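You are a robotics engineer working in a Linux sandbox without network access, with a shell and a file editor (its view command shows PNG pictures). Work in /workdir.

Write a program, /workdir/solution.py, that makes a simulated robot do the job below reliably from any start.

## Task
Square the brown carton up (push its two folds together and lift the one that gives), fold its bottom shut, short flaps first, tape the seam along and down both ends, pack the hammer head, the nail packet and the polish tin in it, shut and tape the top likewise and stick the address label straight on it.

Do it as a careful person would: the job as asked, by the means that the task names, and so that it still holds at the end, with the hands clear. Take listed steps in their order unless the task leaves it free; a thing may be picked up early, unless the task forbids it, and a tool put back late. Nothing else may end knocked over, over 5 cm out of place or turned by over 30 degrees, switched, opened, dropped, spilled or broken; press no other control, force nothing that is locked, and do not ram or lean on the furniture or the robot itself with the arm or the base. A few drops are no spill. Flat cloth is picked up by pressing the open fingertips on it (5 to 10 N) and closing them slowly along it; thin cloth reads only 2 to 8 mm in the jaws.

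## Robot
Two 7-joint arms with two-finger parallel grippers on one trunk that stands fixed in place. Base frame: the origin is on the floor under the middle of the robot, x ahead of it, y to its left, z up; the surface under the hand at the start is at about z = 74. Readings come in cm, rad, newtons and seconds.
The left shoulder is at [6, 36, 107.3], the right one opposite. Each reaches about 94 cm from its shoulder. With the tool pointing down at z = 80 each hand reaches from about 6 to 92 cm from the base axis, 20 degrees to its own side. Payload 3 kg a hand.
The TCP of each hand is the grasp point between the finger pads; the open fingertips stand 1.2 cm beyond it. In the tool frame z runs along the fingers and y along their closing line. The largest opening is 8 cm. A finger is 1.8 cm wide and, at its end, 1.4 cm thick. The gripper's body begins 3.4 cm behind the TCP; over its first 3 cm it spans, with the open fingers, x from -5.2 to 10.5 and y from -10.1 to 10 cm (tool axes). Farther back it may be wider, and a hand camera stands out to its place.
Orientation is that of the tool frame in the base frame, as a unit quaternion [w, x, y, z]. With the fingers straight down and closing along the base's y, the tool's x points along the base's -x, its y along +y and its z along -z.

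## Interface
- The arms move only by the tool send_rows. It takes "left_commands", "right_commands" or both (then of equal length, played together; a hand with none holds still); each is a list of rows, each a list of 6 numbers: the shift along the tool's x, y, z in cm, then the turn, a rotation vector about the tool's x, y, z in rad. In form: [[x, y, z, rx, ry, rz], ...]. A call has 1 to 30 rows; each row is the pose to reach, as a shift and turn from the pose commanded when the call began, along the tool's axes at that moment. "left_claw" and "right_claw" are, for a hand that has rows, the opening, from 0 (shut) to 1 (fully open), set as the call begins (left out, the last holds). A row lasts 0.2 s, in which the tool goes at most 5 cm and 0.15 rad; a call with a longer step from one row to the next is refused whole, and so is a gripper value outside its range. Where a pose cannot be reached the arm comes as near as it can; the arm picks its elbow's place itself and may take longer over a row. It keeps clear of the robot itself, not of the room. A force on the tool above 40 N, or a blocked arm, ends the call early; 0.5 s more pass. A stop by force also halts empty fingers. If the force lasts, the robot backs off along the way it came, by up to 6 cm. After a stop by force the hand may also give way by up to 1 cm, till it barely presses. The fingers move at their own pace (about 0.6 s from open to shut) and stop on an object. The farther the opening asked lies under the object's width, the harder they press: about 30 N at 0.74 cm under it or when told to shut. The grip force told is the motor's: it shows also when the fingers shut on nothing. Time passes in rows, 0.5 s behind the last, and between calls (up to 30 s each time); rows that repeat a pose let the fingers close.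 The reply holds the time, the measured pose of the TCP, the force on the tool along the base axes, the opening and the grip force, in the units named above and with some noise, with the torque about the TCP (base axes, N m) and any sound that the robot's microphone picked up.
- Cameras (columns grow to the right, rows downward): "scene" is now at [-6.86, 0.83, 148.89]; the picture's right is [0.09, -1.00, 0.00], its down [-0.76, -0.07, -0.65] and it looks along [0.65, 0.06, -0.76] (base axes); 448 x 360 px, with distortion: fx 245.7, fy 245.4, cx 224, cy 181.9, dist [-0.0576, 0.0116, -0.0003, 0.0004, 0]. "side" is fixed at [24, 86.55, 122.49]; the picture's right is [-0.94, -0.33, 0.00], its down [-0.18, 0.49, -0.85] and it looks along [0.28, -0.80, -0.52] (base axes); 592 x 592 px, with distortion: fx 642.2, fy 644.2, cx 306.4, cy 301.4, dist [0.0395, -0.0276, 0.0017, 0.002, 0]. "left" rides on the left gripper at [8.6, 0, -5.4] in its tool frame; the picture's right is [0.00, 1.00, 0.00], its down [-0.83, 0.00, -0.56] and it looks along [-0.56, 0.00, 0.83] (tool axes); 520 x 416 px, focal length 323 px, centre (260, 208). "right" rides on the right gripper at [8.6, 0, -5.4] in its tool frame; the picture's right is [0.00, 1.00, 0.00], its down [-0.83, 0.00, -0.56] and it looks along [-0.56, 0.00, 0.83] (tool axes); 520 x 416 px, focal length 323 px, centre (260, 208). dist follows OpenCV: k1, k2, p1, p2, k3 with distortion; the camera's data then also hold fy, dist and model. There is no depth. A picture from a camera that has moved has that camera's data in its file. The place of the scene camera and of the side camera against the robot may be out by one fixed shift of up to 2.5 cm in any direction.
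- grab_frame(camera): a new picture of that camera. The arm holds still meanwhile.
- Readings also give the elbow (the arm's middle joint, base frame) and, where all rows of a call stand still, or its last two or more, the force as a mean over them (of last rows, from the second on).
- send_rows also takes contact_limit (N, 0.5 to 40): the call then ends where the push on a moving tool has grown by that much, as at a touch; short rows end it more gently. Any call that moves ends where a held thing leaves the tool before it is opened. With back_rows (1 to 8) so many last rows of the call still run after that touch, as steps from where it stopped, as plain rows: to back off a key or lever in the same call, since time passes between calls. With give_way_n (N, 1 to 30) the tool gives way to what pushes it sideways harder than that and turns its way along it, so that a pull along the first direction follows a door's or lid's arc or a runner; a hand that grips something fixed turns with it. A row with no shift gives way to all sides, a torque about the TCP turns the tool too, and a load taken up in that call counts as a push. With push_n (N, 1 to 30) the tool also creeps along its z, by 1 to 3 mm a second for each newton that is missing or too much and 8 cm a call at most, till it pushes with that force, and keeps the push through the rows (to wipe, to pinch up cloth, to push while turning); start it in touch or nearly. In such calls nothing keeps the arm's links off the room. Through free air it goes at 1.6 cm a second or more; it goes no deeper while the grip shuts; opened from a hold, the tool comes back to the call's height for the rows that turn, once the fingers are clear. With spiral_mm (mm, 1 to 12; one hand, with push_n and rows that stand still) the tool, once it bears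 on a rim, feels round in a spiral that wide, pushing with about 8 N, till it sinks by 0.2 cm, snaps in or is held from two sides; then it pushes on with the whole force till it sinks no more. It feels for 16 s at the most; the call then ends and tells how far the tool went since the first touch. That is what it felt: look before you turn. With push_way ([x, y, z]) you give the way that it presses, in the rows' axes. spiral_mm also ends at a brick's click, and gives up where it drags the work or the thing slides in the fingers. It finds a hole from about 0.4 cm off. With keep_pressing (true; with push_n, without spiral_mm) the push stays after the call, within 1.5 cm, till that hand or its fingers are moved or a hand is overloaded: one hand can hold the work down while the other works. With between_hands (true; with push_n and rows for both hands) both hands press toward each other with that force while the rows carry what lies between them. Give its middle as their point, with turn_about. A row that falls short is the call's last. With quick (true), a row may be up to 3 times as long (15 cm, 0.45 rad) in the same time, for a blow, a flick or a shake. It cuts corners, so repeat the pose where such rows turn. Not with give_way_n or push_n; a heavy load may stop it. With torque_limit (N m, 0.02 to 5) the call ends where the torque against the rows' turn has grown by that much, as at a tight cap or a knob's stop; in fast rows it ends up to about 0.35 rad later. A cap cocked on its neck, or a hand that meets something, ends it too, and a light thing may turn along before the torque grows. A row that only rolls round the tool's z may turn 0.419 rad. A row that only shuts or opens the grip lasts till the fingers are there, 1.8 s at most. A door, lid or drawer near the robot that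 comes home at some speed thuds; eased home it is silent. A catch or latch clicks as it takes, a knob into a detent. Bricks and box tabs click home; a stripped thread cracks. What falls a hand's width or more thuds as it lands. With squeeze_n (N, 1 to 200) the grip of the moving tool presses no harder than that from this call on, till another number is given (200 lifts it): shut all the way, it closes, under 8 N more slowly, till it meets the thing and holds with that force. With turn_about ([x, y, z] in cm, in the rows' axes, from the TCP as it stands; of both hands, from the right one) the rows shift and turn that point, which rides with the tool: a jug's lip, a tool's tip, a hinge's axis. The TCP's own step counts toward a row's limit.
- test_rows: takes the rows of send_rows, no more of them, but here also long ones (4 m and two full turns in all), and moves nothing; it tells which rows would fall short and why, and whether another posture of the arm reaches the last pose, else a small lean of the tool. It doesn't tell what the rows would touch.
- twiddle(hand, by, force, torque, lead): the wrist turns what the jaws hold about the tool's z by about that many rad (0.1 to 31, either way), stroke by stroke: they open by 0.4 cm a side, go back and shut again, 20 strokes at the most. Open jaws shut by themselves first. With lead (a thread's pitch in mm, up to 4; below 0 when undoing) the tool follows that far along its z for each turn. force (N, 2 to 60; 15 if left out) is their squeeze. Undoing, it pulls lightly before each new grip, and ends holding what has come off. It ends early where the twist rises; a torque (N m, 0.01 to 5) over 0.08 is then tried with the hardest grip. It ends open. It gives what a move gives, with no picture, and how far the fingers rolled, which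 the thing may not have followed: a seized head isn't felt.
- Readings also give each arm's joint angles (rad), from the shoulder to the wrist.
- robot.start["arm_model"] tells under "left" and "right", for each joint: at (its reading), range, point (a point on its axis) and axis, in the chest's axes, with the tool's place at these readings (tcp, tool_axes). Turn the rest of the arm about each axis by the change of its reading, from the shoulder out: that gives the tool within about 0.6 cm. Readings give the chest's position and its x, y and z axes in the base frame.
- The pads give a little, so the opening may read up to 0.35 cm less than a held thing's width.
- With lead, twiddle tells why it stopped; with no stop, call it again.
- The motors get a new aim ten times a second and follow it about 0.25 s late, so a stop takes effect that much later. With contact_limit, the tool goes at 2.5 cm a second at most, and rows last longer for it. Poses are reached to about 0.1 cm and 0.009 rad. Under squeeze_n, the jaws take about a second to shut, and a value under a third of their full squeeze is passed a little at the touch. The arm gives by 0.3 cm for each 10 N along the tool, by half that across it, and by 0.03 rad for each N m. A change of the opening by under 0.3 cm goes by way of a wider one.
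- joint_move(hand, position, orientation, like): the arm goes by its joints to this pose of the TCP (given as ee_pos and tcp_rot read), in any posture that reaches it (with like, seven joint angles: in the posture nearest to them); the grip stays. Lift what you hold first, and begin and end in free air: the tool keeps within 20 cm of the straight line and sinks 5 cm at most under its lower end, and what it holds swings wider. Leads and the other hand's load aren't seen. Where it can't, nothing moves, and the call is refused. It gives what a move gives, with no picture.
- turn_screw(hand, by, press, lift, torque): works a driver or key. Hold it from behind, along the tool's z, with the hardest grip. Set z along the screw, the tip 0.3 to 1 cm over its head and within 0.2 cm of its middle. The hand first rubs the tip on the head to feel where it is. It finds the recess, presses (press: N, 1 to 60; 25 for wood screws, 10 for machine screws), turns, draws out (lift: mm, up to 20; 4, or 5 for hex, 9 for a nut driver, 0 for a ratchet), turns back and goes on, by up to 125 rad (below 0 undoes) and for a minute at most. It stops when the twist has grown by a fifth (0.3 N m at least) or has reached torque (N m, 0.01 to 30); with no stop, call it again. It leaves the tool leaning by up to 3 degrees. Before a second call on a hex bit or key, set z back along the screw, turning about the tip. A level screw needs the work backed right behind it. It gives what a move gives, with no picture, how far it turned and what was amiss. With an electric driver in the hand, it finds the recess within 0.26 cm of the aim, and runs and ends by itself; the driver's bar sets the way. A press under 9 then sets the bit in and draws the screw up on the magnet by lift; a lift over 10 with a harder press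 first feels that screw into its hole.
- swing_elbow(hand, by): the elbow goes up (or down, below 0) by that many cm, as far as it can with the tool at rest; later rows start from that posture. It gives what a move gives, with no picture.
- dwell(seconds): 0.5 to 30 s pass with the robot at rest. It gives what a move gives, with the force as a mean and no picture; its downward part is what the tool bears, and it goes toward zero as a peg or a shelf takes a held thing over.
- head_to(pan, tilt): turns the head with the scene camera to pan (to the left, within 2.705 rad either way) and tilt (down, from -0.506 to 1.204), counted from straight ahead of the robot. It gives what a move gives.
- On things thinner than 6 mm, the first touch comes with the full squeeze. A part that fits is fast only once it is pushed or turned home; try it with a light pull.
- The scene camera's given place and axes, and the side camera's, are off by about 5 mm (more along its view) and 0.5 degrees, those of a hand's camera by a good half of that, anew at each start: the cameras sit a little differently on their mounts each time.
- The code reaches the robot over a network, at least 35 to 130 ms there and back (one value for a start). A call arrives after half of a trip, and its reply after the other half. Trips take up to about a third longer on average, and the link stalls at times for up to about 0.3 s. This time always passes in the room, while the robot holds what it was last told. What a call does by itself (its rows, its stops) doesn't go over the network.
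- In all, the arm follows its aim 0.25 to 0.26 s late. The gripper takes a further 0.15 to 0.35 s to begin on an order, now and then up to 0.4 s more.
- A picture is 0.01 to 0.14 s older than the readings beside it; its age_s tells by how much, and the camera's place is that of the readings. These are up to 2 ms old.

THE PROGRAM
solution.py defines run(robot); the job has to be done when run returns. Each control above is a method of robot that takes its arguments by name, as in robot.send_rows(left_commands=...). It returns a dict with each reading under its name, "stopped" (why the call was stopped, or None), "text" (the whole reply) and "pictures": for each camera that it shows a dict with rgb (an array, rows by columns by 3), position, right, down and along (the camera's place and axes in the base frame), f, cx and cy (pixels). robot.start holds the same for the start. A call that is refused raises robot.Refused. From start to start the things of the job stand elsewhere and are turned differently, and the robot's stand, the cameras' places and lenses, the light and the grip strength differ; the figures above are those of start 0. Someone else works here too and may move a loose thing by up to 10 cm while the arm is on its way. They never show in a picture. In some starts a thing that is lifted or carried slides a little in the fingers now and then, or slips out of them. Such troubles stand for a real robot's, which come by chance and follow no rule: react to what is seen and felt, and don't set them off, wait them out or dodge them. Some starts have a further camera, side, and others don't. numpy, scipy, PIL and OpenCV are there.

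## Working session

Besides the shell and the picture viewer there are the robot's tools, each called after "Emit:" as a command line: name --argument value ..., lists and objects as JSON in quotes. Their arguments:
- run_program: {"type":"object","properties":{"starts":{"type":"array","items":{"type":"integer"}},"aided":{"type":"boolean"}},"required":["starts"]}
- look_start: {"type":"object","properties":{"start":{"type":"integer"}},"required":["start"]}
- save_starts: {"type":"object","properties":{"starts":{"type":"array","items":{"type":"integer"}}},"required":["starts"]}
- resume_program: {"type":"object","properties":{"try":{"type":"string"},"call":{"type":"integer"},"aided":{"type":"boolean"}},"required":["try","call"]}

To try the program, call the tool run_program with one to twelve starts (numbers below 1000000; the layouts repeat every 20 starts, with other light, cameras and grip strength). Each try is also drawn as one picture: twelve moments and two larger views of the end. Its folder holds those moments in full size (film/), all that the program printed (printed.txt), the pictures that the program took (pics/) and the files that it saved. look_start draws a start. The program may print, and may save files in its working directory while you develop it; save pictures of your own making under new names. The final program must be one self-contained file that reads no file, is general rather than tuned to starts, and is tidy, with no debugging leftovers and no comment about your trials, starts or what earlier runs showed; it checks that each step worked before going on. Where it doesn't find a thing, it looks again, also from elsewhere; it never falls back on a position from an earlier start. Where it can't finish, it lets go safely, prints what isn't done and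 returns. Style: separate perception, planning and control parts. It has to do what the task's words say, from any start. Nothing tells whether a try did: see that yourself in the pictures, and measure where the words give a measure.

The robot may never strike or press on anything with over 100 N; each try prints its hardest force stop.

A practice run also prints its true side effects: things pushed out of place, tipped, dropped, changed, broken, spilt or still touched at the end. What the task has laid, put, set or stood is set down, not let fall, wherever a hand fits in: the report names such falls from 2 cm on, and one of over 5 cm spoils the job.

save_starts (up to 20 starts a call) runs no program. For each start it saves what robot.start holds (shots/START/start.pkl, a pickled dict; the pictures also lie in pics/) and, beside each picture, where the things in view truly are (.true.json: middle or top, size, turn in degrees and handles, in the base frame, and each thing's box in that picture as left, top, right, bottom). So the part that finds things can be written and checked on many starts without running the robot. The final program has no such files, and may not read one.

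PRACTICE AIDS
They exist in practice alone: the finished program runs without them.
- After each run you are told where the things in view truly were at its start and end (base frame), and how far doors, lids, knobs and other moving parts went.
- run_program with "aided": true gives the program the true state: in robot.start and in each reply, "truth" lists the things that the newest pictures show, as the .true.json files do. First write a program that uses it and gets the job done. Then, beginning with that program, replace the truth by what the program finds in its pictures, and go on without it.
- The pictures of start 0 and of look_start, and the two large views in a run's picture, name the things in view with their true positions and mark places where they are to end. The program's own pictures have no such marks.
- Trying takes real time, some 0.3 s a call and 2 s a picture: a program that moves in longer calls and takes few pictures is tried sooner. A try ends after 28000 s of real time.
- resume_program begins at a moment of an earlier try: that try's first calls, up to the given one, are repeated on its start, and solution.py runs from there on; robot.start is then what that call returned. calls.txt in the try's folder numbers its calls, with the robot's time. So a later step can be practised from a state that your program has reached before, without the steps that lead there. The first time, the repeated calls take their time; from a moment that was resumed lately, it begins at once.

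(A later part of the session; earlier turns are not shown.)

```bash
cd /workdir && cat src/b_models.py | sed -n 60,199p; cat src/e_control.py
```

```text
        joints[:, [0, 6]] = np.radians([heading, heading - yaw]).T * self.axes[0, 2]
        joints[:, 6] = self.EASY[6] + wrap(joints[:, 6] - self.EASY[6], 2 * np.pi)
        room, wrists = np.full(len(frames), np.inf), []
        for position, axes in filled_in(way, 4.0, 0.15):
            joints, wrist, arrived = self._follow(joints, origins + turns @ position, turns @ axes, 8 if wrists else 30)
            free = np.minimum(joints - self.range[:, 0], self.range[:, 1] - joints).min(axis=1)
            room = np.minimum(room, np.where(arrived, free, -1.0))
            wrists.append(wrist)
        return room, np.array(wrists)

    def _follow(self, joints, positions, axes, steps):
        """The joints and the wrist after some steps toward poses, and whether the tool is there."""
        joints, wrist, away = joints.copy(), np.zeros((len(joints), 3)), np.ones(len(joints), bool)
        while steps and away.any():
            position, turn, jacobian, wrist[away] = self._chain(joints[away])
            twist = Rotation.from_matrix(axes[away] @ turn.transpose(0, 2, 1)).as_rotvec()
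            error = np.hstack([positions[away] - position, self.LEVER * twist])
            pull = np.linalg.solve(jacobian @ jacobian.transpose(0, 2, 1) + 2 * np.eye(6), error[:, :, None])
            change = (jacobian.transpose(0, 2, 1) @ pull)[:, :, 0]
            joints[away] += change * 0.2 / np.maximum(np.abs(change).max(axis=1, keepdims=True), 0.2)
            away[away] = np.linalg.norm(error, axis=1) > 0.25
            steps -= 1
        return joints, wrist, ~away

    def _chain(self, joints):
        """The TCP, the tool's axes, the Jacobian and the wrist."""
        turn, shift, points, axes = np.tile(np.eye(3), (len(joints), 1, 1)), 0, [], []
        for point, axis, angles in zip(self.points, self.axes, (joints - self.rest).T):
            points.append(turn @ point + shift)
            axes.append(turn @ axis)
            turn = turn @ Rotation.from_rotvec(angles[:, None] * axis).as_matrix()
            shift = points[-1] - turn @ point
        position, axes = turn @ self.tool[0] + shift, np.stack(axes, axis=2)
        levers = np.cross(axes, position[:, :, None] - np.stack(points, axis=2), axis=1)
        return position, turn @ self.tool[1], np.concatenate([levers, self.LEVER * axes], axis=1), points[5]


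@dataclass(frozen=True, eq=False)
class Thing:
    name: str
    colour: str
    parts: tuple            # the parts that show this colour
    period: int             # the turn after which it looks the same
    others: tuple = ()

    @property
    def bulk(self):
        return self.parts + self.others

    @property
    def size(self):
        return np.vstack(self.parts).max(axis=0) - np.vstack(self.parts).min(axis=0) * (1, 1, 0)


HAMMER_OUTLINE = (-4.75, -1.5), (1.4, -1.5), (4.75, -0.35), (4.75, 0.35), (1.4, 1.5), (-4.75, 1.5)
HAMMER = Thing('hammer head', 'grey', (prism(HAMMER_OUTLINE, (0, 3)),), 360)
PACKET = Thing('nail packet', 'blue', (box((-4, 4), (-2.25, 2.25), (0, 2.8)),), 180)
TIN = Thing('polish tin', 'red', (cylinder(0, 0, 2.7, (0, 3.2)),), 1)
GUN = Thing('tape gun', 'red', (box((-15.3, -2.5), (-2.75, -0.65), (1.8, 4.3)), cylinder(3.7, 0.95, 3.65, (5.2, 5.55))), 360,
            (cylinder(3.7, 0.95, 5.35, (0.5, 5.5)), box((-3.5, 8.5), (-3.5, 2.5), (0, 0.5)),
             box((8.5, 15.4), (-6.3, -1.0), (0, 5.8))))


def tumbled_gun(roll, pitch):
    """The gun as it may lie after a fall, with the middle of its tape over the origin."""
    handle, hub, tape, plate, nose = (part @ (rot(EY, -pitch) @ rot(EX, roll)).T for part in GUN.bulk)
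    origin = vec(*tape.mean(axis=0)[:2], np.vstack([handle, hub, tape])[:, 2].min())
    return replace(GUN, parts=(handle - origin, tape - origin), others=(plate - origin, nose - origin))


FLIPPED, ON_TAPE, ON_ROLLER = tumbled_gun(180, 3.5), tumbled_gun(-90, 21), tumbled_gun(90, 7)
FALLEN, FLAT_POSTURES = (FLIPPED, ON_TAPE, ON_ROLLER), (GUN, FLIPPED)
FEEDER = Thing('label feeder', 'grey', (box((-5.3, 5.7), (-5.9, 5.9), (0, 7.4)),), 90,
               (box((-8.4, -5), (-3.2, 3.2), (6.8, 7.5)),))
LABEL = Thing('address label', 'white', (box((-4.55, 4.55), (-2.9, 2.9), (0, 0.01)),), 180)
LEAFLET = Thing('leaflet', 'white',
                (np.array([(x, y, z) for x, z in ((0, 0.5), (16, 28.5), (20, 0)) for y in (-20.6, 20.6)]),), 360)
ITEMS = (HAMMER, PACKET, TIN)

FEEDER_TOP, LABEL_ON_FEEDER = 7.5, -3.75
GUN_HANDLE = 2.2
# The hand leans back until its camera lies on the handle, since the gun would sag that far in a weak grip.
GUN_GRIP = vec(-4.0, -1.7, 2.15), rot(EY, -13.5) @ upright()
FLIPPED_GRIP = vec(-16.6, 2.65, 2.0), upright()
ROLLER, ROLLER_RADIUS = vec(14.15, -5.05, 2.9), 1.2

# The carton. Flat or lying, its frame has x along the folds, the bottom toward -x and the short upper panel toward +y.
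# Standing, x runs along the seam. A flap's angle is 0 in line with its wall and 90 when shut.
LENGTH, WIDTH, FLAP, CARD = 20.0, 14.0, 7.0, 0.35
END, FLANK = LENGTH / 2 + CARD, WIDTH / 2 + CARD
TUBE_HALF, FLAT_HALF = 11.6, (LENGTH + WIDTH) / 2
FLAT = Thing('brown carton', 'card', (box((-TUBE_HALF, TUBE_HALF), (-3, FLAT_HALF), (0, 0.35)),
                                      box((-TUBE_HALF, TUBE_HALF), (-FLAT_HALF, 3), (0.9, 1.25)),
                                      box((-11.2, 11.2), (-FLAT_HALF, FLAT_HALF), (0.2, 0.9))), 180)


OPEN, SPREAD, AJAR, SHUT = (0, 0, 0), (-95, -95, 0), (50, 50, 88), (90, 90, 90)
LYING_STATES = ((4,), (30,), (60,), (84,))


@dataclass(frozen=True)
class Stance:
    """Heights on the standing carton."""
    middle: float
    short_hinge: float
    long_hinge: float
    top: float


BOTTOM_UP, UPRIGHT = (Stance(middle, middle + 4.22, middle + 4.62, middle + 4.75) for middle in (TUBE_HALF, 4.75))


def flap_axes(outward, angle):
    """Direction from a flap's hinge to its edge, and the normal of its outer face."""
    return EZ * cos(angle) - outward * sin(angle), outward * cos(angle) + EZ * sin(angle)


@dataclass(frozen=True, eq=False)
class Carton:
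    """The opened carton: lying (no stance; bends = angle of its walls) or standing (bends = left, right, short flaps)."""
    frame: Frame
    bends: tuple
    stance: Stance = None

    @property
    def bulk(self):
        """Lying, the carton counts as one solid; standing, as its walls and the flaps on top of them."""
        if self.stance is None:
            run, rise = WIDTH * cos(self.bends[0]) / 2, WIDTH * sin(self.bends[0]) + 0.7
            return self.frame.place([np.vstack([box((-11.4, 11.4), (shift - 10.25, shift + 10.25), (z,))
                                                for shift, z in ((run, 0), (-run, rise))])])
        boards = []
        for outward, apart, span, hinge, bend in (
                *[(side * EY, WIDTH, LENGTH, self.stance.long_hinge, bend) for side, bend in zip((1, -1), self.bends)],
                *[(side * EX, LENGTH, WIDTH - CARD, self.stance.short_hinge, self.bends[2]) for side in (1, -1)]):
            for angle, reach, extra in ((0, -hinge, CARD), (bend, FLAP, 0)):
                along, normal = flap_axes(outward, angle)
                corners = box((0, reach), (0, CARD), (-span / 2 - extra, span / 2 + extra))
                boards.append(corners @ np.array([along, normal, np.cross(EZ, outward)]) + outward * apart / 2 + EZ * hinge)
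        return self.frame.place(boards)


# ======================================================================================================
# Control
# ======================================================================================================

class Trouble(Exception):
    """A step did not go as planned."""


class Short(Trouble):
    """An arm could not reach a pose."""


class Hands:
    """Moves the two hands along lists of poses and keeps track of what they were last told."""

    ROWS_PER_CALL = 30
    STIFFNESS = 33.0        # N for each cm that a hand gives
    TWIST = 0.03            # rad that it gives for each N m

    def __init__(self, robot):
        self.robot = robot
        self.reading = robot.start
        self.aim = {hand: self.pose(hand) for hand in SIDE}

    def pose(self, hand):
        w, x, y, z = self.reading[hand + '_tcp_rot']
        return vec(*self.reading[hand + '_ee_pos']), Rotation.from_quat([x, y, z, w]).as_matrix()

    def force(self, hand):
        return vec(*self.reading[hand + '_ft_force'])

    def torque(self, hand):
        return vec(*self.reading[hand + '_ft_torque'])

    def load(self, *hands):
        return max(np.linalg.norm(self.force(hand)) for hand in hands)

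    def width(self, hand):
        return self.reading[hand + '_grip_width']

    def heard(self, sound):
        return any(sound in line for line in self.reading['text'].splitlines() if line.startswith('heard'))

    def view(self, hand):
        return View.of(hand, self.robot.grab_frame(camera=hand)['pictures'][hand])

    def wait(self, seconds):
        self._order('dwell', seconds=seconds)

    def unloaded_pose(self, hand):
        """The measured pose less what the hand gives under its load."""
        position, axes = self.pose(hand)
        if self.load(hand) < 2.5:
            return position, axes
        twist = Rotation.from_rotvec(-self.TWIST * self.torque(hand)).as_matrix()
        return position - self.force(hand) / self.STIFFNESS, twist @ axes

    def move(self, frame=BASE, step=4.5, swing=0.14, hold=1, opening=None, limits=None, **ways):
        """Move hands together through their poses (left=[...], right=[...]), given in a frame.

        step (cm) and swing (rad) bound a row, hold rows end the move, opening (cm) is set as it begins and limits go
        to send_rows. Returns whether a contact limit ended the move; any other stop raises Trouble.
        """
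        limits, corrected = limits or {}, False
        ways = {hand: [frame.pose(pose) for pose in way] for hand, way in ways.items()}
        claws = {} if opening is None else {hand + '_claw': float(np.clip(opening / FULL_OPENING, 0, 1)) for hand in ways}
        while True:
            paths = self._paths(ways, step, swing, hold)
            part = {hand: path[:self.ROWS_PER_CALL] for hand, path in paths.items()}
            rows = {hand + '_commands': self._rows(hand, poses) for hand, poses in part.items()}
            self._order('send_rows', **rows, **claws, **limits)
            stopped = self.reading['stopped']
            strayed = [hand for hand, poses in part.items() if not self._arrive(hand, poses[-1], limits.get('push_way'))]
            if stopped and 'contact_limit' in limits and 'as much as was asked' in self.reading['text']:
                return True
            if stopped:
                raise Trouble(f'a move was stopped ({stopped})')
            if strayed and (limits or corrected):
                raise Short('an arm fell short')
            if not strayed and len(paths[next(iter(paths))]) <= self.ROWS_PER_CALL:
                return False
            ways, corrected = {hand: path[self.ROWS_PER_CALL:] or path[-1:] for hand, path in paths.items()}, bool(strayed)

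    def go(self, hand, *poses, **options):
        return self.move(**options, **{hand: poses})

    def shift(self, hand, *offsets, frame=BASE, **options):
        """Move one hand by offsets from its aim, along a frame's axes."""
        return self.go(hand, *[shifted(self.aim[hand], frame.axes @ offset) for offset in offsets], **options)

    def travel(self, height, frame=BASE, opening=None, hold=1, **goals):
        """Bring hands to their goals by way of a height (base frame). Arms that get stuck try again in a better posture."""
        def ways():
            return {hand: travel_way(hand, self.aim[hand], frame.pose(goal), height) for hand, goal in goals.items()}

        try:
            self.move(opening=opening, hold=hold, **ways())
        except Short:
            in_free_air = min(self.aim[hand][0][2] for hand in goals) > height - 4
            for hand, way in ways().items():
                if in_free_air:
                    self.go_by_joints(hand, way[-2])
                else:
                    self.raise_elbow(hand)
            self.move(hold=hold, **ways())

    def grip(self, hand, opening, rows=5):
        self.go(hand, opening=opening, hold=rows)

    def touch(self, hand, pose, force, frame=BASE, step=0.4):
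        """Move toward a pose until the hand meets something; returns whether it did."""
        return self.go(hand, pose, frame=frame, step=step, limits={'contact_limit': force})

    def bear_down(self, hand, force):
        """Lower a hand onto something hard until it presses with about a force; returns whether it met anything."""
        met = self.touch(hand, shifted(self.aim[hand], -3 * EZ), 2.5, step=0.25)
        for _ in range(2 * met):
            self.shift(hand, (self.force(hand)[2] - force) / self.STIFFNESS * EZ, step=0.1, hold=3)
        return met

    def push(self, force, way=-EZ, frame=BASE, keep=False, hold=5, step=0.6, swing=0.05, **ways):
        """Go through poses, or stand, while pressing with a force; way is along the frame's axes."""
        limits = {'push_n': force, 'push_way': (self.aim[next(iter(ways))][1].T @ frame.axes @ way).tolist()}
        self.move(frame, step, swing, hold, limits={**limits, 'keep_pressing': True} if keep else limits, **ways)

    def go_by_joints(self, hand, pose):
        """Take an arm through free air to a pose in an easy posture, if it can get there."""
        x, y, z, w = Rotation.from_matrix(pose[1]).as_quat().tolist()
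        with contextlib.suppress(Trouble):
            self._order('joint_move', hand=hand, position=pose[0].tolist(), orientation=[w, x, y, z], like=Arm.EASY.tolist())
        self.aim[hand] = self.pose(hand)

    def unwind(self, hand):
        """Bring an arm that stands in free air back to an easy posture if it has wound itself up."""
        if np.abs(vec(*self.reading[hand + '_joint angles'])[[2, 4]]).max() > 0.5:
            self.go_by_joints(hand, self.aim[hand])

    def raise_elbow(self, hand):
        self._order('swing_elbow', hand=hand, by=30)

    def _order(self, control, **arguments):
        try:
            self.reading = getattr(self.robot, control)(**arguments)
        except self.robot.Refused as refusal:
            raise Trouble(f'a move was refused ({refusal})') from refusal

    def _paths(self, ways, step, swing, hold):
        paths = {hand: [] for hand in ways}
        last = {hand: self.aim[hand] for hand in ways}
        for k in range(max(len(way) for way in ways.values())):
            goal = {hand: way[k] if k < len(way) else last[hand] for hand, way in ways.items()}
            count = max(steps_needed(last[hand], goal[hand], step, swing) for hand in ways)
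            for hand in ways:
                paths[hand] += [between(last[hand], goal[hand], share) for share in np.linspace(0, 1, count + 1)[1:]]
            last = goal
        return {hand: path + [last[hand]] * hold for hand, path in paths.items()}

    def _rows(self, hand, poses):
        position, axes = self.aim[hand]
        return [(axes.T @ (p - position)).tolist() + rotation_between(axes, r).tolist() for p, r in poses]

    def _arrive(self, hand, goal, push_way):
        """Bring the aim up to date after a call, so that it does not drift; returns whether the hand came to its goal."""
        position, axes = self.unloaded_pose(hand)
        if push_way is not None:
            way = self.aim[hand][1] @ push_way
            goal = shifted(goal, way * (way @ (position - goal[0])))
        load = self.load(hand)
        arrived = (np.linalg.norm(position - goal[0]) < 0.9 + 0.03 * load
                   and np.linalg.norm(rotation_between(axes, goal[1])) < 0.06 + 0.003 * load)
        trust = 1.0 if self.reading['stopped'] or not arrived else 0.4 * (load < 2.5)
        self.aim[hand] = between(goal, (position, axes), trust)
        return arrived
```

```bash
cd /workdir && grep -n "def \|^class " src/d_planning.py; sed -n '/^class Work/,/^def squaring_work/p' src/d_planning.py; sed -n '/^def seam_work/,/^def /p' src/d_planning.py; sed -n '/^def flap_pose/,/^def holding_pose/p' src/d_planning.py; cat tmp/lab3.py; cat tmp/l5.txt
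```

```text
15:def viewpoint(eye, heading, tilt):
21:def survey_poses(x, aside, z, heading, tilt):
25:def lookout_frame(site):
29:def lookout_poses():
34:def end_viewpoints(stance):
41:def easiest_yaw(hand, pose):
47:def wrist_turn(hand, pose):
51:def travel_way(hand, start, goal, height):
57:    def blend(pair, share):
81:def fold_grip(gap, lift=0.0):
87:def opening_poses(angle, tilt, shift, left_lean, right_lean, lag, squeeze):
99:def reopening_keys(angle, middle):
106:def opening_way(keys):
116:def standing_grip(share, gap):
123:def overturning_grip(share, gap):
131:def held_at(frame, grip):
135:def flap_pinch(height):
142:def on_flap(hinge, outward, angle, reach, axes, corners, face=1):
153:def short_flap_poses(stance, angle, reach):
164:def long_hinge(stance, side, x=0.0):
168:def long_flap_poses(stance, angle, reach):
174:def splaying_poses(angle, reach):
180:def raising_poses(angle, reach):
187:def holding_pose(height):
196:def straddling_pose(stance, angle, reach):
201:def steadying_way(stance):
218:class Seat:
223:    def lever(self, tilt):
227:    def pose(self, x, z, tilt, y=0.0):
231:    def roller(self, pose):
237:def roller_give(tilt):
242:def leg_end(stance):
247:def taping_keys(stance):
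256:def cutting_key(wall, z, tilt):
267:def label_axes(pitch):
272:def label_scoop():
279:def label_laying_pose(behind, above):
284:def label_pinning_pose(height):
297:def cloud(parts, spacing=1.4):
304:def hand_points(pose, opening):
308:def thinned(points):
312:class Obstacles:
315:    def __init__(self, parts):
318:    def distances(self, points):
324:    def clearance(self, points):
328:def ease(arm, frames, way, obstacles):
335:def inside_table(table, point):
339:class Work:
342:    def __init__(self, moves, loads, footprint):
351:    def room(self, frame, obstacles, table):
355:    def best_frame(self, arms, obstacles, table, yaws, cost):
369:def squaring_work():
380:def seam_work():
401:def plan_slide(start, goal, fixed, loose, table):
407:    def frames(stops):
411:    def hardship(frame):
421:def sliding_poses(turn, height):
427:def grasp_width(thing):
431:def grasp_opening(thing):
435:def overlooking(thing, pose, height):
440:def plan_grasps(thing, places, obstacles, arms, spare=0.0):
456:def fingertips_down(axes):
462:def top_points(thing, place, obstacles):
469:class Dragging:
472:    def __init__(self, thing, place, obstacles, arms, *points):
478:    def to_where(self, table, good):
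480:        def inside(shift):
492:    def by(self, shifts):
500:    def _holds_at(self, point):
514:    def _room(self, points, shift):
519:def plan_freeing(posture, place, obstacles, table, arms):
521:    def room(frame):
531:def plan_toppling(posture, place, obstacles, table, arms):
533:    def push(side):
544:def plan_turning(posture, place, obstacles, table, arms):
546:    def push(side, end):
557:def laying_way():
563:def plan_laying(near, obstacles, table, arms):
class Work:
    """A part of the job in its own frame: the hands' ways, the space that they and their loads pass, the carton's footprint."""

    def __init__(self, moves, loads, footprint):
        self.ways = [(hand, [lookout_poses()[hand], (vec(0, 18 * SIDE[hand], 28), upright()), shifted(way[0], 10 * EZ), *way])
                     for move in moves for hand, way in move.items()]
        points = np.vstack([hand_points(pose, 5) for move in moves for way in move.values()
                            for pose in filled_in(way, 3.0, 0.2)] + loads)
        self.space = thinned(points[(points[:, 2] < 9.5) | (points[:, 0] > 10 + 0.5 * points[:, 2])])
        self.low_space = self.space[self.space[:, 2] < 7]
        self.footprint = footprint

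    def room(self, frame, obstacles, table):
        support = min(inside_table(table, corner) for corner in frame.to_base(self.footprint))
        return min(obstacles.clearance(frame.to_base(self.space)), support + 1)

    def best_frame(self, arms, obstacles, table, yaws, cost):
        """Where the work has most room on the table and in the joints, less cost(frame), and that room (1 is ample)."""
        frames = [Frame(vec(x, y, TABLE_HEIGHT), yaw) for x in range(36, 66, 3) for y in range(-6, 22, 3) for yaw in yaws]
        for refined in (False, True):
            room = np.minimum([self.room(frame, obstacles, table) / AMPLE_ROOM for frame in frames], 1)
            frames, room = zip(*[pair for pair in zip(frames, room) if pair[1] > room.max() - 1])
            reach = np.minimum(np.min([ease(arms[hand], frames, way, obstacles) for hand, way in self.ways], axis=0), 1.5)
            k = np.argmax(np.minimum(room, reach) + 0.2 * (room + reach) - [cost(frame) for frame in frames])
            if refined:
                return frames[k], min(room[k], reach[k])
            frames = [Frame(frames[k].origin + (x, y, 0), frames[k].yaw + turn)
                      for x, y, turn in box(range(-2, 3), range(-2, 3), (-2.5, 0, 2.5))]


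def squaring_work():
def seam_work():
    """From the long bottom flaps to the label."""
    moves, loads = [], []
    gun = (cloud(GUN.bulk) - GUN_GRIP[0]) @ GUN_GRIP[1]
    for stance in (BOTTOM_UP, UPRIGHT):
        folding = together(*[long_flap_poses(stance, *key) for key in ((-45, 6), (93, 4))])
        taping = [Seat().pose(*key) for key in taping_keys(stance)]
        folding['left'] += [long_flap_poses(stance, -10, 8)['left'], straddling_pose(stance, -10, 8), *steadying_way(stance)]
        moves += [folding, {'right': taping}]
        loads += [position + gun @ axes.T for position, axes in taping]
    overturning = ((BOTTOM_UP.middle, 0, 1.5), (17.5, 0, 0), (17.5, 0.2, 0), (17, 0.5, 0), (16, 0.8, 0), (15, 1, 0),
                   (UPRIGHT.middle, 1, 1))
    moves += [together(*[held_at(Frame(height * EZ), overturning_grip(*key)) for height, *key in overturning]),
              together(*[splaying_poses(*key) for key in ((10, 6), (-50, 4.2), (-110, 4.2), (-155, 4.2))]),
              together(*[raising_poses(*key) for key in ((SPREAD[0], 8), (SPREAD[0], 6.4), (-50, 6), (10, 5.5))]),
              together(*[short_flap_poses(UPRIGHT, *key) for key in ((-15, 5.5), (30, 4.5), (90, 3.3), (140, 3.2))]),
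              {'left': [label_laying_pose(5.9, 8), label_laying_pose(7.8, 3.5)]}]
    loads += [cloud([box((-END, END), (-FLANK - 3, FLANK + 3), (0, 3)), box((-END, END), (-FLANK - FLAP, FLANK + FLAP), (5, 9))])]
    return Work(moves, loads, box((-END, END), (-FLANK, FLANK), (0,)))


def plan_slide(start, goal, fixed, loose, table):
import sys
src=open(sys.argv[2] if len(sys.argv)>2 else '/workdir/bak/solution_093.py').read().split('def run(robot):')[0]
head='''
def say(*a): print(' '.join(map(str,a)).replace('array','').replace('np.float64','').replace('  ',' '))
def run(robot):
    np.set_printoptions(precision=2, suppress=True)
    hands = H = Hands(robot); P = H.unloaded_pose('right'); L = long_flap_poses(UPRIGHT, 93, 4)['right']; yaw = bearing((P[1] @ L[1].T)[:, 0])
    frame = Frame(vec(*(P[0] - rot(EZ, yaw) @ L[0])[:2], 74), yaw); say('frame', frame.origin, yaw)
    def state(name):
        say(name, frame.to_local(H.pose('left')[0]), frame.axes.T @ H.force('left'), frame.axes.T @ H.force('right'))
    def tell(name, cam='left'):
        r = robot.grab_frame(camera=cam); T = r.get('truth') or []; T = T['things'] if isinstance(T, dict) else T
        say(name, [(t['name'][13:], frame.to_local(t.get('centre', t.get('top'))), t.get('yaw'), {k: v for k, v in t.items() if 'turn' in k or 'angle' in k or 'joint' in k}) for t in T if 'back top' in t['name'] or 'inside' in t['name']]); state('   ')
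'''
open('/workdir/solution.py','w').write(src+head+open(sys.argv[1]).read())
    raising = lambda *k: {'left': raising_poses(*k)['left']}
    tell('start')
    hands.travel(74 + 9.5 + 4.5 + HEADROOM, frame, 4, **raising(SPREAD[0], 8)); tell('beside')
    for angle in np.linspace(SPREAD[0], 8, 9):
        hands.move(frame, step=1.0, hold=1, **together(raising(angle, np.interp(angle, (-75, -40), (6.4, 5.5))))); tell(angle)
        if angle > -50: break
```

```bash
cd /workdir && sed -n 140,216p src/d_planning.py; sed -n '/^def find_carton/,/^def /p' src/c_perception.py; ls tmp/*.py | tr '\n' ' '; cat tmp/dry.py | head -60
```

```text
# ---- folding flaps; reach is the contact's distance from the hinge

def on_flap(hinge, outward, angle, reach, axes, corners, face=1):
    """Pose in which the foremost of some fingertip corners (tool frame) touches a flap's outer (1) or inner (-1) face."""
    along, normal = flap_axes(outward, angle)
    corners = np.asarray(corners, float) @ axes.T
    depth = (CARD if face > 0 else 0) - face * (face * corners @ normal).min()
    return hinge + along * (reach - corners.mean(axis=0) @ along) + normal * depth, axes


TIP_EDGES = ((TIP_HALF, 0, TIP_REACH), (-TIP_HALF, 0, TIP_REACH))


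def short_flap_poses(stance, angle, reach):
    """Each open hand folds a short flap with its inner finger: the bottom's with the seam across, the top's with it ahead."""
    poses = {}
    for hand, side in SIDE.items():
        outward, camera, tilt = (side * EX, side * EY, 5) if stance is UPRIGHT else (-side * EX, -EY, 15)
        axes = tool_axes(-outward * sin(tilt) - EZ * cos(tilt), camera)
        inner_tip = [(0, -np.sign(axes[:, 1] @ outward) * y, TIP_REACH) for y in (FULL_OPENING / 2, FULL_OPENING / 2 + FINGER)]
        poses[hand] = on_flap(outward * LENGTH / 2 + EZ * stance.short_hinge, outward, angle, reach, axes, inner_tip)
    return poses


def long_hinge(stance, side, x=0.0):
    return vec(x, side * WIDTH / 2, stance.long_hinge)


def long_flap_poses(stance, angle, reach):
    """Both hands fold the long flaps near the far end, which leaves room for the left hand to straddle the seam."""
    return {hand: on_flap(long_hinge(stance, side, x), side * EY, angle, reach, lean(-side * EY, tilt, False), TIP_EDGES)
            for hand, side, x, tilt in (('left', 1, 2, 30), ('right', -1, 7.5, 45))}


def splaying_poses(angle, reach):
    tilt = np.interp(angle, (-120, -30), (10, 25))
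    return {hand: on_flap(long_hinge(UPRIGHT, side), side * EY, angle, reach, lean(-side * EY, tilt, False), TIP_EDGES, -1)
            for hand, side in SIDE.items()}


def raising_poses(angle, reach):
    """The fingers wedge themselves under the spread flaps' edges and lean over as these rise."""
    tilt, upper_side = np.interp(angle, (-85, -40), (32, 55)), [(TIP_HALF, 0, TIP_REACH), (TIP_HALF, 0, TIP_REACH - 2)]
    return {hand: on_flap(long_hinge(UPRIGHT, side), side * EY, angle, reach, lean(-side * EY, tilt, True), upper_side)
            for hand, side in SIDE.items()}


def holding_pose(height):
    """The open left hand reaches over its spread flap, with a finger on each short top flap."""
    return tip_at((0, 3.6, UPRIGHT.short_hinge + height), lean(-EY, 18, False), TIP_HALF)


FOLDING_DRIFT = (0, 0.6, 0), -3.5    # folding the long flaps takes the empty carton back from this shift and turn
STRADDLE_OPENING = 6.4


def straddling_pose(stance, angle, reach):
    """The left hand folds its flap with the outer finger, so that the other finger comes down across the seam."""
    return on_flap(long_hinge(stance, 1, -7), EY, angle, reach, lean(EX, 6, False), [(TIP_HALF, STRADDLE_OPENING / 2, TIP_REACH)])


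def steadying_way(stance):
    """The left hand goes from astride the seam to a place on the lid beside the tape's way."""
    beside = tip_at((0, 5.6, stance.top), lean(-EY, 58, True), -TIP_HALF)
    astride = straddling_pose(stance, 90, 3.8)
    return ([shifted(astride, by) for by in ((0, 0, 2), (0, 6, 2))]
            + [shifted(beside, by) for by in ((-6, 2, 2.5), (0, 0, 1.5), (0, 0, 0.4))])


# ---- taping

HANGING = np.column_stack([-EZ, EX, -EY])       # the gun's axes at tilt 0
FAR_TILT, TOP_TILT, EDGE_TILT, NEAR_TILT = 0.0, -5.0, -48.0, -68.0
TAPE_PRESSURE, MOST_GIVE, MOST_TWIST = 4.9, 1.0, 27.0
SLIDE = 0.022           # cm that the gun slides along its handle for each degree by which it is twisted in the fingers


def find_carton(views, guesses, known):
    """The opened carton in whichever of some states fits best, or None; in doubt, the first state."""
    def likelihood(fit):
        lid = 0 if fit[1].bends != SHUT else 1 if has_lid(views, fit[1]) else -1
        return fit[0] + 0.03 * (fit is fits[0]) + 0.2 * lid

    fits = [fit_carton(views, guess, known) for guess in guesses]
    merit, found = max(fits, key=likelihood)
    return found if merit > GOOD_CARTON else None


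def coloured_area(views, colour, frame, half_length, half_width):
tmp/arm.py tmp/armb.py tmp/before_wrap.py tmp/c1.py tmp/cal.py tmp/crop.py tmp/dbg_drag.py tmp/dry.py tmp/e.py tmp/e1.py tmp/e2.py tmp/e3.py tmp/e4.py tmp/e5.py tmp/e58.py tmp/e6.py tmp/ed.py tmp/ed3.py tmp/ed4.py tmp/ed5.py tmp/edge.py tmp/ends.py tmp/g1.py tmp/g2.py tmp/g3.py tmp/g4.py tmp/h1.py tmp/h2.py tmp/h3.py tmp/h4.py tmp/h5.py tmp/h6.py tmp/i1.py tmp/i2.py tmp/i3.py tmp/i4.py tmp/i5.py tmp/j1.py tmp/j2.py tmp/j3.py tmp/j4.py tmp/j5.py tmp/j6.py tmp/k1.py tmp/k2.py tmp/k3.py tmp/k4.py tmp/k5.py tmp/k6.py tmp/k7.py tmp/k8.py tmp/k9.py tmp/lab.py tmp/lab2.py tmp/lab3.py tmp/lay.py tmp/lib.py tmp/lint.py tmp/looks.py tmp/m1.py tmp/m2.py tmp/m3.py tmp/m4.py tmp/m5.py tmp/m6.py tmp/m7.py tmp/mont.py tmp/n1.py tmp/n2.py tmp/o1.py tmp/o2.py tmp/pk.py tmp/post.py tmp/pp.py tmp/probe.py tmp/probe_last.py tmp/r1.py tmp/r2.py tmp/sites.py tmp/t1.py tmp/t10.py tmp/t11.py tmp/t12.py tmp/t13.py tmp/t14.py tmp/t2.py tmp/t3.py tmp/t4.py tmp/t5.py tmp/t6.py tmp/t7.py tmp/t8.py tmp/t9.py tmp/truth.py tmp/v1.py tmp/v2.py tmp/v3.py tmp/v4.py tmp/v5.py tmp/v6.py tmp/w1.py tmp/wrap1.py tmp/wrap2.py tmp/wrap3.py tmp/x1.py tmp/x2.py tmp/x3.py tmp/x4.py """kinematic dry run of the Job with ideal perception: joint margins and clearances per step"""
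exec(open('/workdir/tmp/post.py').read())
LAY=pickle.load(open('/workdir/tmp/layouts.pkl','rb')); S0=pickle.load(open('/workdir/shots/0/start.pkl','rb'))
TH={t.name:t for t in (HAMMER,PACKET,TIN,GUN,FEEDER,LEAFLET,FLAT)}
def check(c,complaint):
    if not c and ('free place' in complaint or 'gets at' in complaint): raise Trouble(complaint)
def segdist(a,b,c,d):
    t=np.linspace(0,1,7)[:,None]; A=a+(b-a)*t; B=c+(d-c)*t; return np.linalg.norm(A[:,None]-B[None],axis=2).min()
class Bot: start=S0; Refused=ValueError
class DryHands(Hands):
    def __init__(s,robot):
        super().__init__(robot); s.q={h:vec(*S0[h+'_joint angles']) for h in SIDE}; s.w={h:8. for h in SIDE}; s.rec={}; s.tag=''; s.rows=0; s.clear=True; s.trace=[]
    def note(s,key,v,extra=''):
        r=s.rec.setdefault(s.tag,{})
        if v<r.get(key,(99,))[0]: r[key]=(v,extra,s.where())
    def where(s):
        f=sys._getframe()
        while f and not isinstance(f.f_locals.get('self'),Job): f=f.f_back
        if f.f_code.co_name in ('sweep','roll'): f=f.f_back
        return '%s:%d'%(f.f_code.co_name,f.f_lineno-f.f_code.co_firstlineno)
    def pose(s,h): return s.aim[h] if hasattr(s,'aim') else super().pose(h)
    def force(s,h): return s.job.carton.frame.axes@vec(5.2,0,0) if s.job.held and s.job.carton and s.job.roller()[1]<s.job.carton.stance.top else np.zeros(3)
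    def torque(s,h): return np.zeros(3)
    def width(s,h): return s.w[h]
    def heard(s,x): return 'cut' if abs(s.aim['right'][1][2,0])>cos(42) else ''
    def wait(s,t): s.rows+=t*5
    def view(s,h): return None
    def unwind(s,h):
        s.q[h]=ik(h,*s.aim[h],Arm.EASY)[0] if s.job.always or np.abs(s.q[h][[2,4]]).max()>0.5 else s.q[h]
    def move(s,frame=BASE,step=4.5,swing=0.14,hold=1,opening=None,limits=None,**ways):
        W={h:[frame.pose(p) for p in w] for h,w in ways.items()}
        s.rows+=len(next(iter(s._paths(W,step,swing,hold).values())))+3
        paths=s._paths(W,3.0,0.12,1)
        for h in ways:
            if opening is not None: s.w[h]=opening
        fixed=Obstacles([p for t,F in s.job.places.items() if t in (LEAFLET,FEEDER) or t is GUN and not s.job.gunning for p in F.place(t.bulk)])
        for k in range(len(next(iter(paths.values())))):
            for h in paths:
                s.aim[h]=paths[h][k]; q=globals()['step'](h,s.q[h],s.aim[h],2); m=margin(q); s.note(h[0].upper(),m.min(),'j%d%s'%(m.argmin()+1,'+' if q[m.argmin()]>RG[m.argmin()].mean() else '-'))
                if m.min()<-0.4: q=ik(h,*s.aim[h],Arm.EASY)[0]
                s.q[h]=q; s.trace.append((s.tag,h,q))
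            if s.clear and k%2==0:
                B={h:[s.aim[h][0]+b@s.aim[h][1].T for b in hand_boxes(s.w[h])] for h in SIDE}
                if np.linalg.norm(s.aim['left'][0]-s.aim['right'][0])<38: s.note('hands',Obstacles(B['left']).clearance(hand_points(s.aim['right'],s.w['right'])))
                for h in paths: s.note('fixed',fixed.clearance(hand_points(s.aim[h],s.w[h])),h[0])
                if s.job.held and s.job.gunning: s.note('gun',fixed.clearance(s.aim['right'][0]+(cloud(GUN.bulk)-GUN_GRIP[0])@GUN_GRIP[1]@s.aim['right'][1].T))
                L={h:fkj(h,s.q[h])[3] for h in SIDE}; ch={h:[L[h][1],L[h][3],L[h][5],L[h][6],s.aim[h][0]-8*s.aim[h][1][:,2]] for h in SIDE}
                s.note('arms',min(segdist(a,b,c,d) for a,b in zip(ch['left'],ch['left'][1:]) for c,d in zip(ch['right'],ch['right'][1:]))-12)
                for h in paths: s.note('links',min(fixed.clearance(np.linspace(ch[h][1],ch[h][2],5)),fixed.clearance(np.array(ch[h][2:4])),ch[h][2][2]-74,ch[h][3][2]-74)-6,h[0])
        return False
class DryJob(Job):
    always=False; gunning=False
    def view(s,h): return None
    def survey(self):
        self.photograph(SURVEY); P=LAY[self.k]; d=P['d']
        self.places={TH[n]:Frame(vec(*P[n][0],74),P[n][1]) for n in TH}; self.table=np.float32(box((33.5+d[0],103+d[0]),(-50+d[1],66+d[1]),(0,))[[0,1,3,2],None,:2])
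    def find_again(s,t,v): return s.places[t]
    def look_at_carton(self,*a): self.look_out(); self.carton=self.expected or self.carton; self.expected=None; return []
    def pick_up(s,t,*a): s.gunning=t is GUN; return super().pick_up(t,*a)
    def look_out(s): r=super().look_out(); s.gunning=False; return r
```

```bash
cd /workdir && ls runs | tail -40 | tr '\n' ' '; ls runs/094_start287; for f in $(ls runs/*/log.txt | tail -60); do grep -H "dwel" $f | grep -E "s6|s13" | head -6 | cut -c1-200; done | tail -50
```

```text
085_start252 086_start252 087_start252 088_start252 089_start252 090_start247 091_start260 091_start261 091_start262 091_start263 091_start264 091_start266 091_start267 091_start268 091_start269 091_start270 091_start272 091_start278 092_start278 093_start271 093_start273 093_start274 093_start275 093_start276 093_start277 093_start279 093_start280 093_start281 093_start282 093_start285 093_start298 094_start283 094_start284 094_start286 094_start287 094_start288 094_start289 094_start290 094_start292 095_start287 calls.txt
film
film.png
pics
printed.txt
solution.py
runs/074_start153/log.txt:289 s13 dwel   L[0.  8.1 14.3] F[0.5 1.5 0.3] T0.04 w3.98 R[7.5 -3.7 10.9] F[-0.2 0.7 11.5] T0.04 w0.91  
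runs/074_start153/log.txt:295 s13 dwel   L[2.  3.3 11.3] F[0.4 -2.4 4.6] T0.05 w0.99 R[7.5 -3.7 10.9] F[-0.8 0.5 12.4] T0.10 w0.91  
runs/074_start155/log.txt:151 s6 dwel   L[2.  3.4 18.2] F[0.7 -3.7 7.5] T0.03 w0.92 R[7.5 -3.6 18.2] F[2.2 2.7 6.1] T0.09 w0.94  
runs/074_start155/log.txt:302 s13 dwel   L[0. 3.1 9.7] F[-0.5 0.5 1.7] T0.04 w7.96 R[-0. -8.3 14.3] F[-0.8 -1.1 -0.8] T0.04 w3.95  
runs/074_start155/log.txt:308 s13 dwel   L[-0.  3.1 9.7] F[-0.6 0.3 1.4] T0.03 w7.96 R[7.3 -3.6 11.2] F[0.9 3. 4.2] T0.05 w0.94  
runs/074_start155/log.txt:313 s13 dwel   L[0.1 8.3 14.4] F[-0.3 1.4 -0.8] T0.03 w3.96 R[7.5 -3.7 10.9] F[-1.1 -0.8 12.9] T0.06 w0.95  
runs/074_start155/log.txt:319 s13 dwel   L[2.1 3.4 11.3] F[-0.5 -3.6 4.9] T0.02 w0.94 R[7.5 -3.6 10.9] F[0.5 -0.6 11.3] T0.05 w0.94  
runs/074_start159/log.txt:111 s6 dwel   L[2.1 3.3 18.1] F[0.1 -4.4 6.3] T0.06 w0.99 R[7.5 -3.6 18.3] F[0.3 2.9 6.1] T0.06 w0.89  
runs/074_start159/log.txt:267 s13 dwel   L[0. 3.2 9.8] F[-0.3 0.8 1.6] T0.01 w7.99 R[-0. -8.1 14.3] F[0.4 -1.1 0.5] T0.05 w4.00  
runs/074_start159/log.txt:273 s13 dwel   L[0. 3.2 9.8] F[-0.1 -0.4 2.7] T0.02 w7.96 R[7.5 -3.6 11.2] F[0.6 3.1 4.5] T0.06 w1.00  
runs/074_start159/log.txt:278 s13 dwel   L[-0.  8.2 14.4] F[1.3 0.9 0.1] T0.07 w3.98 R[7.6 -3.8 10.9] F[1.2 -0.3 12.4] T0.02 w1.00  
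runs/074_start159/log.txt:284 s13 dwel   L[2.  3.4 11.3] F[0.1 -2.6 5.6] T0.04 w0.99 R[7.6 -3.8 10.9] F[0.2 -0.1 12.2] T0.06 w1.00  
runs/075_start150/log.txt:100 s6 dwel   L[2.  3.4 18.4] F[0.7 -3.9 7.7] T0.13 w0.98 R[7.5 -3.4 18.3] F[1. 3.7 5.3] T0.11 w0.88  
runs/076_start152/log.txt:109 s6 dwel   L[2.  3.4 18.1] F[1.8 -3.2 6.3] T0.04 w1.05 R[7.6 -3.6 18.2] F[0.5 2.5 5.4] T0.06 w0.89  
runs/076_start160/log.txt:91 s6 dwel   L[2.  3.3 18.2] F[0.4 -4.1 6.3] T0.04 w0.90 R[7.4 -3.5 18.1] F[0.6 3.2 5.4] T0.08 w1.00  
runs/076_start161/log.txt:81 s6 dwel   L[2.1 3.3 18.1] F[0.3 -3.9 5.9] T0.02 w0.98 R[7.4 -3.5 18.2] F[0.2 3.1 6.1] T0.05 w0.89  
runs/076_start161/log.txt:272 s6 dwel   L[2.2 3.4 18.1] F[0.6 -2.9 4.5] T0.04 w1.01 R[7.5 -3.7 18. ] F[-0.4 1.3 4.7] T0.07 w1.05 LIM[2.9 -0.9 -2.1 1.9 -0.1 0.4 -1.2]  
runs/076_start163/log.txt:114 s6 dwel   L[1.9 3.3 18. ] F[0.6 -4.3 5.9] T0.08 w0.99 R[7.4 -3.6 18.2] F[1. 3.1 6.1] T0.09 w0.98  
runs/076_start164/log.txt:102 s6 dwel   L[2.  3.4 18.3] F[-0.3 -3.1 7. ] T0.09 w1.05 R[7.5 -3.5 18.2] F[0.7 2.6 6.7] T0.08 w0.93  
runs/076_start165/log.txt:102 s6 dwel   L[2.  3.3 18.2] F[1.5 -4.8 6.7] T0.08 w0.96 R[7.5 -3.5 18.3] F[1.2 3.9 6.1] T0.11 w1.01  
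runs/076_start165/log.txt:214 s6 dwel   L[2.  3.4 18. ] F[0.1 -2.5 5.3] T0.08 w0.96 R[7.5 -3.5 18.1] F[-0.7 2.8 4.6] T0.02 w1.00  
runs/076_start166/log.txt:116 s6 dwel   L[2.  3.3 18.2] F[1. -3.7 6.1] T0.10 w1.04 R[7.5 -3.6 18.3] F[-0.3 4.1 6.2] T0.10 w0.98  
runs/076_start166/log.txt:263 s6 dwel   L[2.  3.5 18.1] F[-0.1 -2.9 4.5] T0.05 w0.94 R[7.5 -3.5 18.1] F[-0.4 2.9 5.6] T0.07 w1.04  
runs/076_start168/log.txt:122 s6 dwel   L[2.  3.2 18.3] F[1.6 -3.1 6.4] T0.09 w0.95 R[7.6 -3.6 18.2] F[1.1 2.7 5.5] T0.07 w0.95  
runs/076_start169/log.txt:101 s6 dwel   L[2.  3.3 18.1] F[1. -3.8 6.5] T0.07 w1.08 R[7.5 -3.6 18.2] F[2.8 3.1 7. ] T0.07 w0.94  
runs/076_start169/log.txt:294 s6 dwel   L[2.1 3.4 18. ] F[0.1 -1.2 3.1] T0.08 w0.92 R[7.4 -3.7 18.1] F[-0.3 0.9 5.3] T0.05 w0.99  
runs/076_start174/log.txt:113 s6 dwel   L[2.1 3.3 18.2] F[0.9 -5.2 6.4] T0.05 w1.04 R[7.5 -3.5 18.2] F[1. 4.2 6.3] T0.09 w1.02  
runs/076_start174/log.txt:249 s6 dwel   L[2.1 3.4 18.1] F[0.1 -3.  4.9] T0.08 w1.01 R[7.4 -3.5 18. ] F[0.5 3.2 5.8] T0.12 w1.04  
runs/076_start176/log.txt:101 s6 dwel   L[2.1 3.5 18. ] F[0.7 -4.2 5.8] T0.07 w0.97 R[7.5 -3.6 18.2] F[0.6 4.2 6.1] T0.08 w0.89  
runs/076_start176/log.txt:183 s6 dwel   L[2.1 3.5 18. ] F[0.1 -3.7 4.9] T0.08 w1.02 R[7.4 -3.7 18.1] F[-0.3 3.6 5.2] T0.07 w0.91  
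runs/076_start177/log.txt:116 s6 dwel   L[2.  3.3 18.2] F[1.3 -4.4 5.7] T0.10 w1.00 R[7.6 -3.5 18.3] F[2.1 4. 6. ] T0.11 w0.93  
runs/076_start177/log.txt:312 s6 dwel   L[2.  3.5 18. ] F[-1. -1.2 5.2] T0.05 w0.92 R[7.5 -3.6 18.2] F[-1.2 0.9 3.2] T0.02 w1.02  
runs/078_start210/log.txt:110 s6 dwel   L[2.1 3.3 18.2] F[0. -4.1 6.2] T0.07 w1.04 R[7.4 -3.4 18.3] F[1.7 3.3 5.8] T0.06 w0.95  
runs/078_start211/log.txt:106 s6 dwel   L[2.1 3.3 18.2] F[0. -4.2 8. ] T0.10 w1.06 R[7.5 -3.6 18.1] F[0. 5.3 5. ] T0.12 w0.97  
runs/078_start212/log.txt:109 s6 dwel   L[2.1 3.5 18.2] F[0.5 -3.5 5.6] T0.10 w0.99 R[7.5 -3.7 18.3] F[0.2 2.3 5.6] T0.08 w1.02  
runs/078_start213/log.txt:126 s6 dwel   L[2.  3.3 18.2] F[0.4 -2.8 6.8] T0.07 w0.95 R[7.5 -3.6 18.2] F[0.6 3.5 6.8] T0.11 w0.94  
runs/078_start214/log.txt:106 s6 dwel   L[2.  3.3 18.2] F[-0.9 -3.4 7.3] T0.07 w1.05 R[7.5 -3.6 18.2] F[1.3 4.3 6.1] T0.08 w0.96  
runs/078_start215/log.txt:123 s6 dwel   L[2.  3.3 18.1] F[0.4 -4.1 6.4] T0.10 w0.95 R[7.5 -3.6 18.2] F[-0.2 2.6 5.7] T0.08 w0.95  
runs/078_start216/log.txt:126 s6 dwel   L[2.  3.3 18.2] F[1.8 -4.4 6.5] T0.06 w1.00 R[7.5 -3.5 18.2] F[1.2 3.7 6.3] T0.11 w0.96  
runs/078_start217/log.txt:116 s6 dwel   L[2.  3.4 18.3] F[1.4 -4.6 7.1] T0.12 w1.02 R[7.5 -3.5 18.2] F[0.5 3.6 6.4] T0.10 w0.95  
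runs/078_start218/log.txt:102 s6 dwel   L[2.  3.3 18.2] F[0.4 -4.3 5.6] T0.12 w1.02 R[7.4 -3.6 18.3] F[1.7 3.6 6.3] T0.08 w1.00  
runs/078_start219/log.txt:126 s6 dwel   L[2.1 3.4 18.1] F[0.3 -3.6 6.6] T0.05 w1.02 R[7.5 -3.5 18.1] F[1.7 3.1 6.2] T0.06 w1.01  
runs/079_start205/log.txt:111 s6 dwel   L[2.1 3.3 18.3] F[1.1 -2.7 5.7] T0.07 w1.00 R[7.5 -3.7 18.2] F[1.5 1.8 6.2] T0.06 w0.89  
runs/079_start210/log.txt:111 s6 dwel   L[2.1 3.3 18.3] F[1.3 -2.9 6.9] T0.02 w1.02 R[7.5 -3.5 18.3] F[0.7 3.3 5.9] T0.10 w0.97  
runs/079_start212/log.txt:109 s6 dwel   L[2.1 3.5 18.2] F[0.8 -2.9 7. ] T0.04 w0.99 R[7.5 -3.7 18.2] F[1.5 2.8 6.3] T0.01 w1.04  
runs/079_start213/log.txt:101 s6 dwel   L[1.9 3.5 18.2] F[1.2 -3.2 5.3] T0.05 w0.98 R[7.4 -3.6 18.3] F[1.1 3.9 7.4] T0.05 w1.02  
runs/079_start215/log.txt:125 s6 dwel   L[2.  3.4 18. ] F[0.5 -4.  5.9] T0.07 w1.02 R[7.5 -3.6 18.2] F[2.4 3.7 5. ] T0.05 w0.94  
runs/079_start217/log.txt:123 s6 dwel   L[2.1 3.4 18.4] F[0.7 -4.2 6.9] T0.08 w0.91 R[7.5 -3.7 18.2] F[0. 3.1 6. ] T0.07 w0.96  
runs/079_start219/log.txt:126 s6 dwel   L[2.1 3.4 18.1] F[1. -2.9 6.3] T0.05 w0.99 R[7.4 -3.6 18.1] F[1.5 3.7 5.3] T0.09 w1.01  
runs/079_start221/log.txt:82 s6 dwel   L[2.1 3.4 18.2] F[0.2 -3.  6.7] T0.09 w0.98 R[7.5 -3.5 18.3] F[1.3 3.8 5.4] T0.06 w0.93  
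```

```bash
cd /workdir && cat > tmp/p1.py <<'E'
import glob,re,numpy as np
res={}
free=[]
for f in sorted(glob.glob('runs/*/log.txt')):
    if int(f[5:8])<58: continue
    for l in open(f):
        m=re.match(r'(\d+) (s\d+) (\w+)\s+L\[(.*?)\] F\[(.*?)\].*?w([\d.]+) R\[(.*?)\] F\[(.*?)\].*?w([\d.]+)',l)
        if not m or m[3]!='dwel' or m[2] not in('s6','s13'): continue
        for h,p,F,w in(('L',m[4],m[5],m[6]),('R',m[7],m[8],m[9])):
            p=np.array(p.split(),float);F=np.array(F.split(),float);w=float(w)
            if w<1.3 and 2.8<abs(p[1])<4.2 and F[2]<10: res.setdefault((m[2],h),[]).append((np.linalg.norm(F),F[2],f,m[1]))
for k,v in res.items():
    v.sort(); a=np.array([x[0] for x in v]); print(k,len(v),np.percentile(a,[0,1,5,50,95,100]).round(1),[(round(x[0],1),x[2][5:18],x[3]) for x in v[:5]])
E
python tmp/p1.py; sed -n '/^def carton_edges/,/^def find_carton/p' src/c_perception.py; grep -n "^def \|^class " src/c_perception.py; cat tmp/sites.py
```

```text
('s6', 'L') 96 [0.3 0.4 0.7 7.3 8.7 9.2] [(np.float64(0.3), '067_start113/', '162'), (np.float64(0.4), '067_start104/', '163'), (np.float64(0.5), '067_start101/', '214'), (np.float64(0.5), '067_start112/', '169'), (np.float64(0.5), '067_start112/', '232')]
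('s6', 'R') 96 [0.2 0.4 0.9 6.8 7.9 8.4] [(np.float64(0.2), '067_start119/', '188'), (np.float64(0.5), '067_start104/', '163'), (np.float64(0.7), '067_start119/', '253'), (np.float64(0.7), '067_start113/', '162'), (np.float64(0.7), '067_start113/', '257')]
('s13', 'R') 14 [4.8 4.8 4.8 5.5 6.3 6.6] [(np.float64(4.8), '067_start102/', '243'), (np.float64(4.9), '074_start146/', '275'), (np.float64(5.1), '074_start144/', '255'), (np.float64(5.2), '067_start110/', '265'), (np.float64(5.2), '074_start155/', '308')]
('s13', 'L') 14 [5.  5.  5.1 6.1 6.6 6.9] [(np.float64(5.0), '074_start142/', '304'), (np.float64(5.2), '074_start153/', '295'), (np.float64(5.4), '067_start109/', '265'), (np.float64(5.4), '074_start146/', '286'), (np.float64(5.6), '074_start144/', '266')]
8:class View:
42:def finger_free(shape):
48:def calibrate_mounts(views, table):
83:def log_colours(rgb):
88:def table_colour(views, table):
97:class Cameras:
109:def ramp(values, against, certain):
114:def evidence(view, colour):
130:def fill_parts(shape, outlines):
138:def silhouette(view, parts):
146:def within(frame, reach):
151:def on_table(table):
156:def over_table(view, table, height):
164:def climb(score, guess, steps):
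171:class Search:
224:def edge_pieces(boxes):
231:def hidden(points, eye, boxes):
241:class Edges:
268:def level_frame(parameters, level):
272:def find_thing(thing, views, level, known, allowed):
288:def find_table(views, level):
297:def find_feeder(views, level, known, allowed):
307:def find_dropped_gun(postures, views, level, known, known_red, table):
328:def find_flat(views, level, known, allowed, last=None):
346:def fit_carton(views, guess, known):
369:def has_lid(views, carton):
375:def find_carton(views, guesses, known):
386:def coloured_area(views, colour, frame, half_length, half_width):
392:def shows_tape(view, middle, across):
400:def taped_share(views, carton, end):
exec(open('/workdir/tmp/lib.py').read())
from arm import M,CH
A={h:Arm(M[h],CH) for h in SIDE}
LAY=pickle.load(open('/workdir/tmp/layouts.pkl','rb')); TH={t.name:t for t in (HAMMER,PACKET,TIN,GUN,FEEDER,LEAFLET,FLAT)}
t=time.time(); W1,W2=squaring_work(),seam_work(); print(len(W1.space),len(W2.space),time.time()-t)
def world(k):
    P=LAY[k]; d=P['d']; pl={TH[n]:Frame(vec(*P[n][0],74),P[n][1]) for n in TH}
    return pl,np.float32(box((33.5+d[0],103+d[0]),(-50+d[1],66+d[1]),(0,))[[0,1,3,2],None,:2])
def detail(h,f,way,trace=False):
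    a=A[h]; frames=[f]; origins, turns = np.array([f.origin]), np.array([f.axes])
    heading = bearing((origins + turns @ way[0][0] - a.points[0]).T); yaw = tilt_and_yaw(way[0][1])[1] + f.yaw
    q = np.tile(a.EASY, (1, 1)); q[:, [0, 6]] = np.radians([heading, heading - yaw]).T * a.axes[0, 2]
    q,_=a._follow(q, origins + turns @ way[0][0], turns @ way[0][1], 30); worst=(9,)
    for i in range(len(way)-1):
        for p,R in filled_in(way[i:i+2],4,.15):
            q,ok=a._follow(q,origins+turns@p,turns@R,8); m=np.minimum(q-a.range[:,0],a.range[:,1]-q)[0]
            worst=min(worst,(m.min() if ok[0] else -1,i,m.argmin()+1))
        if trace: print('   ',i,q[0],'%.2f'%m.min())
    return worst
def report(W,f,k,lim=0.2):
    pl,table=world(k); print(k,fs(f))
    for i,(h,w) in enumerate(W.ways):
        e=detail(h,f,w); o=' ease %.2f key %d j%d'%e if e[0]<lim else ''
        for t in (GUN,FEEDER,LEAFLET):
            O=Obstacles(pl[t].place(t.bulk)); c=[O.clearance(hand_points(f.pose(p),5)) for p in w[2:]]
            if min(c)<2: o+=' %s %.1f key %d'%(t.name,min(c),np.argmin(c))
        if o: print('  ',h[0],i,o)
```

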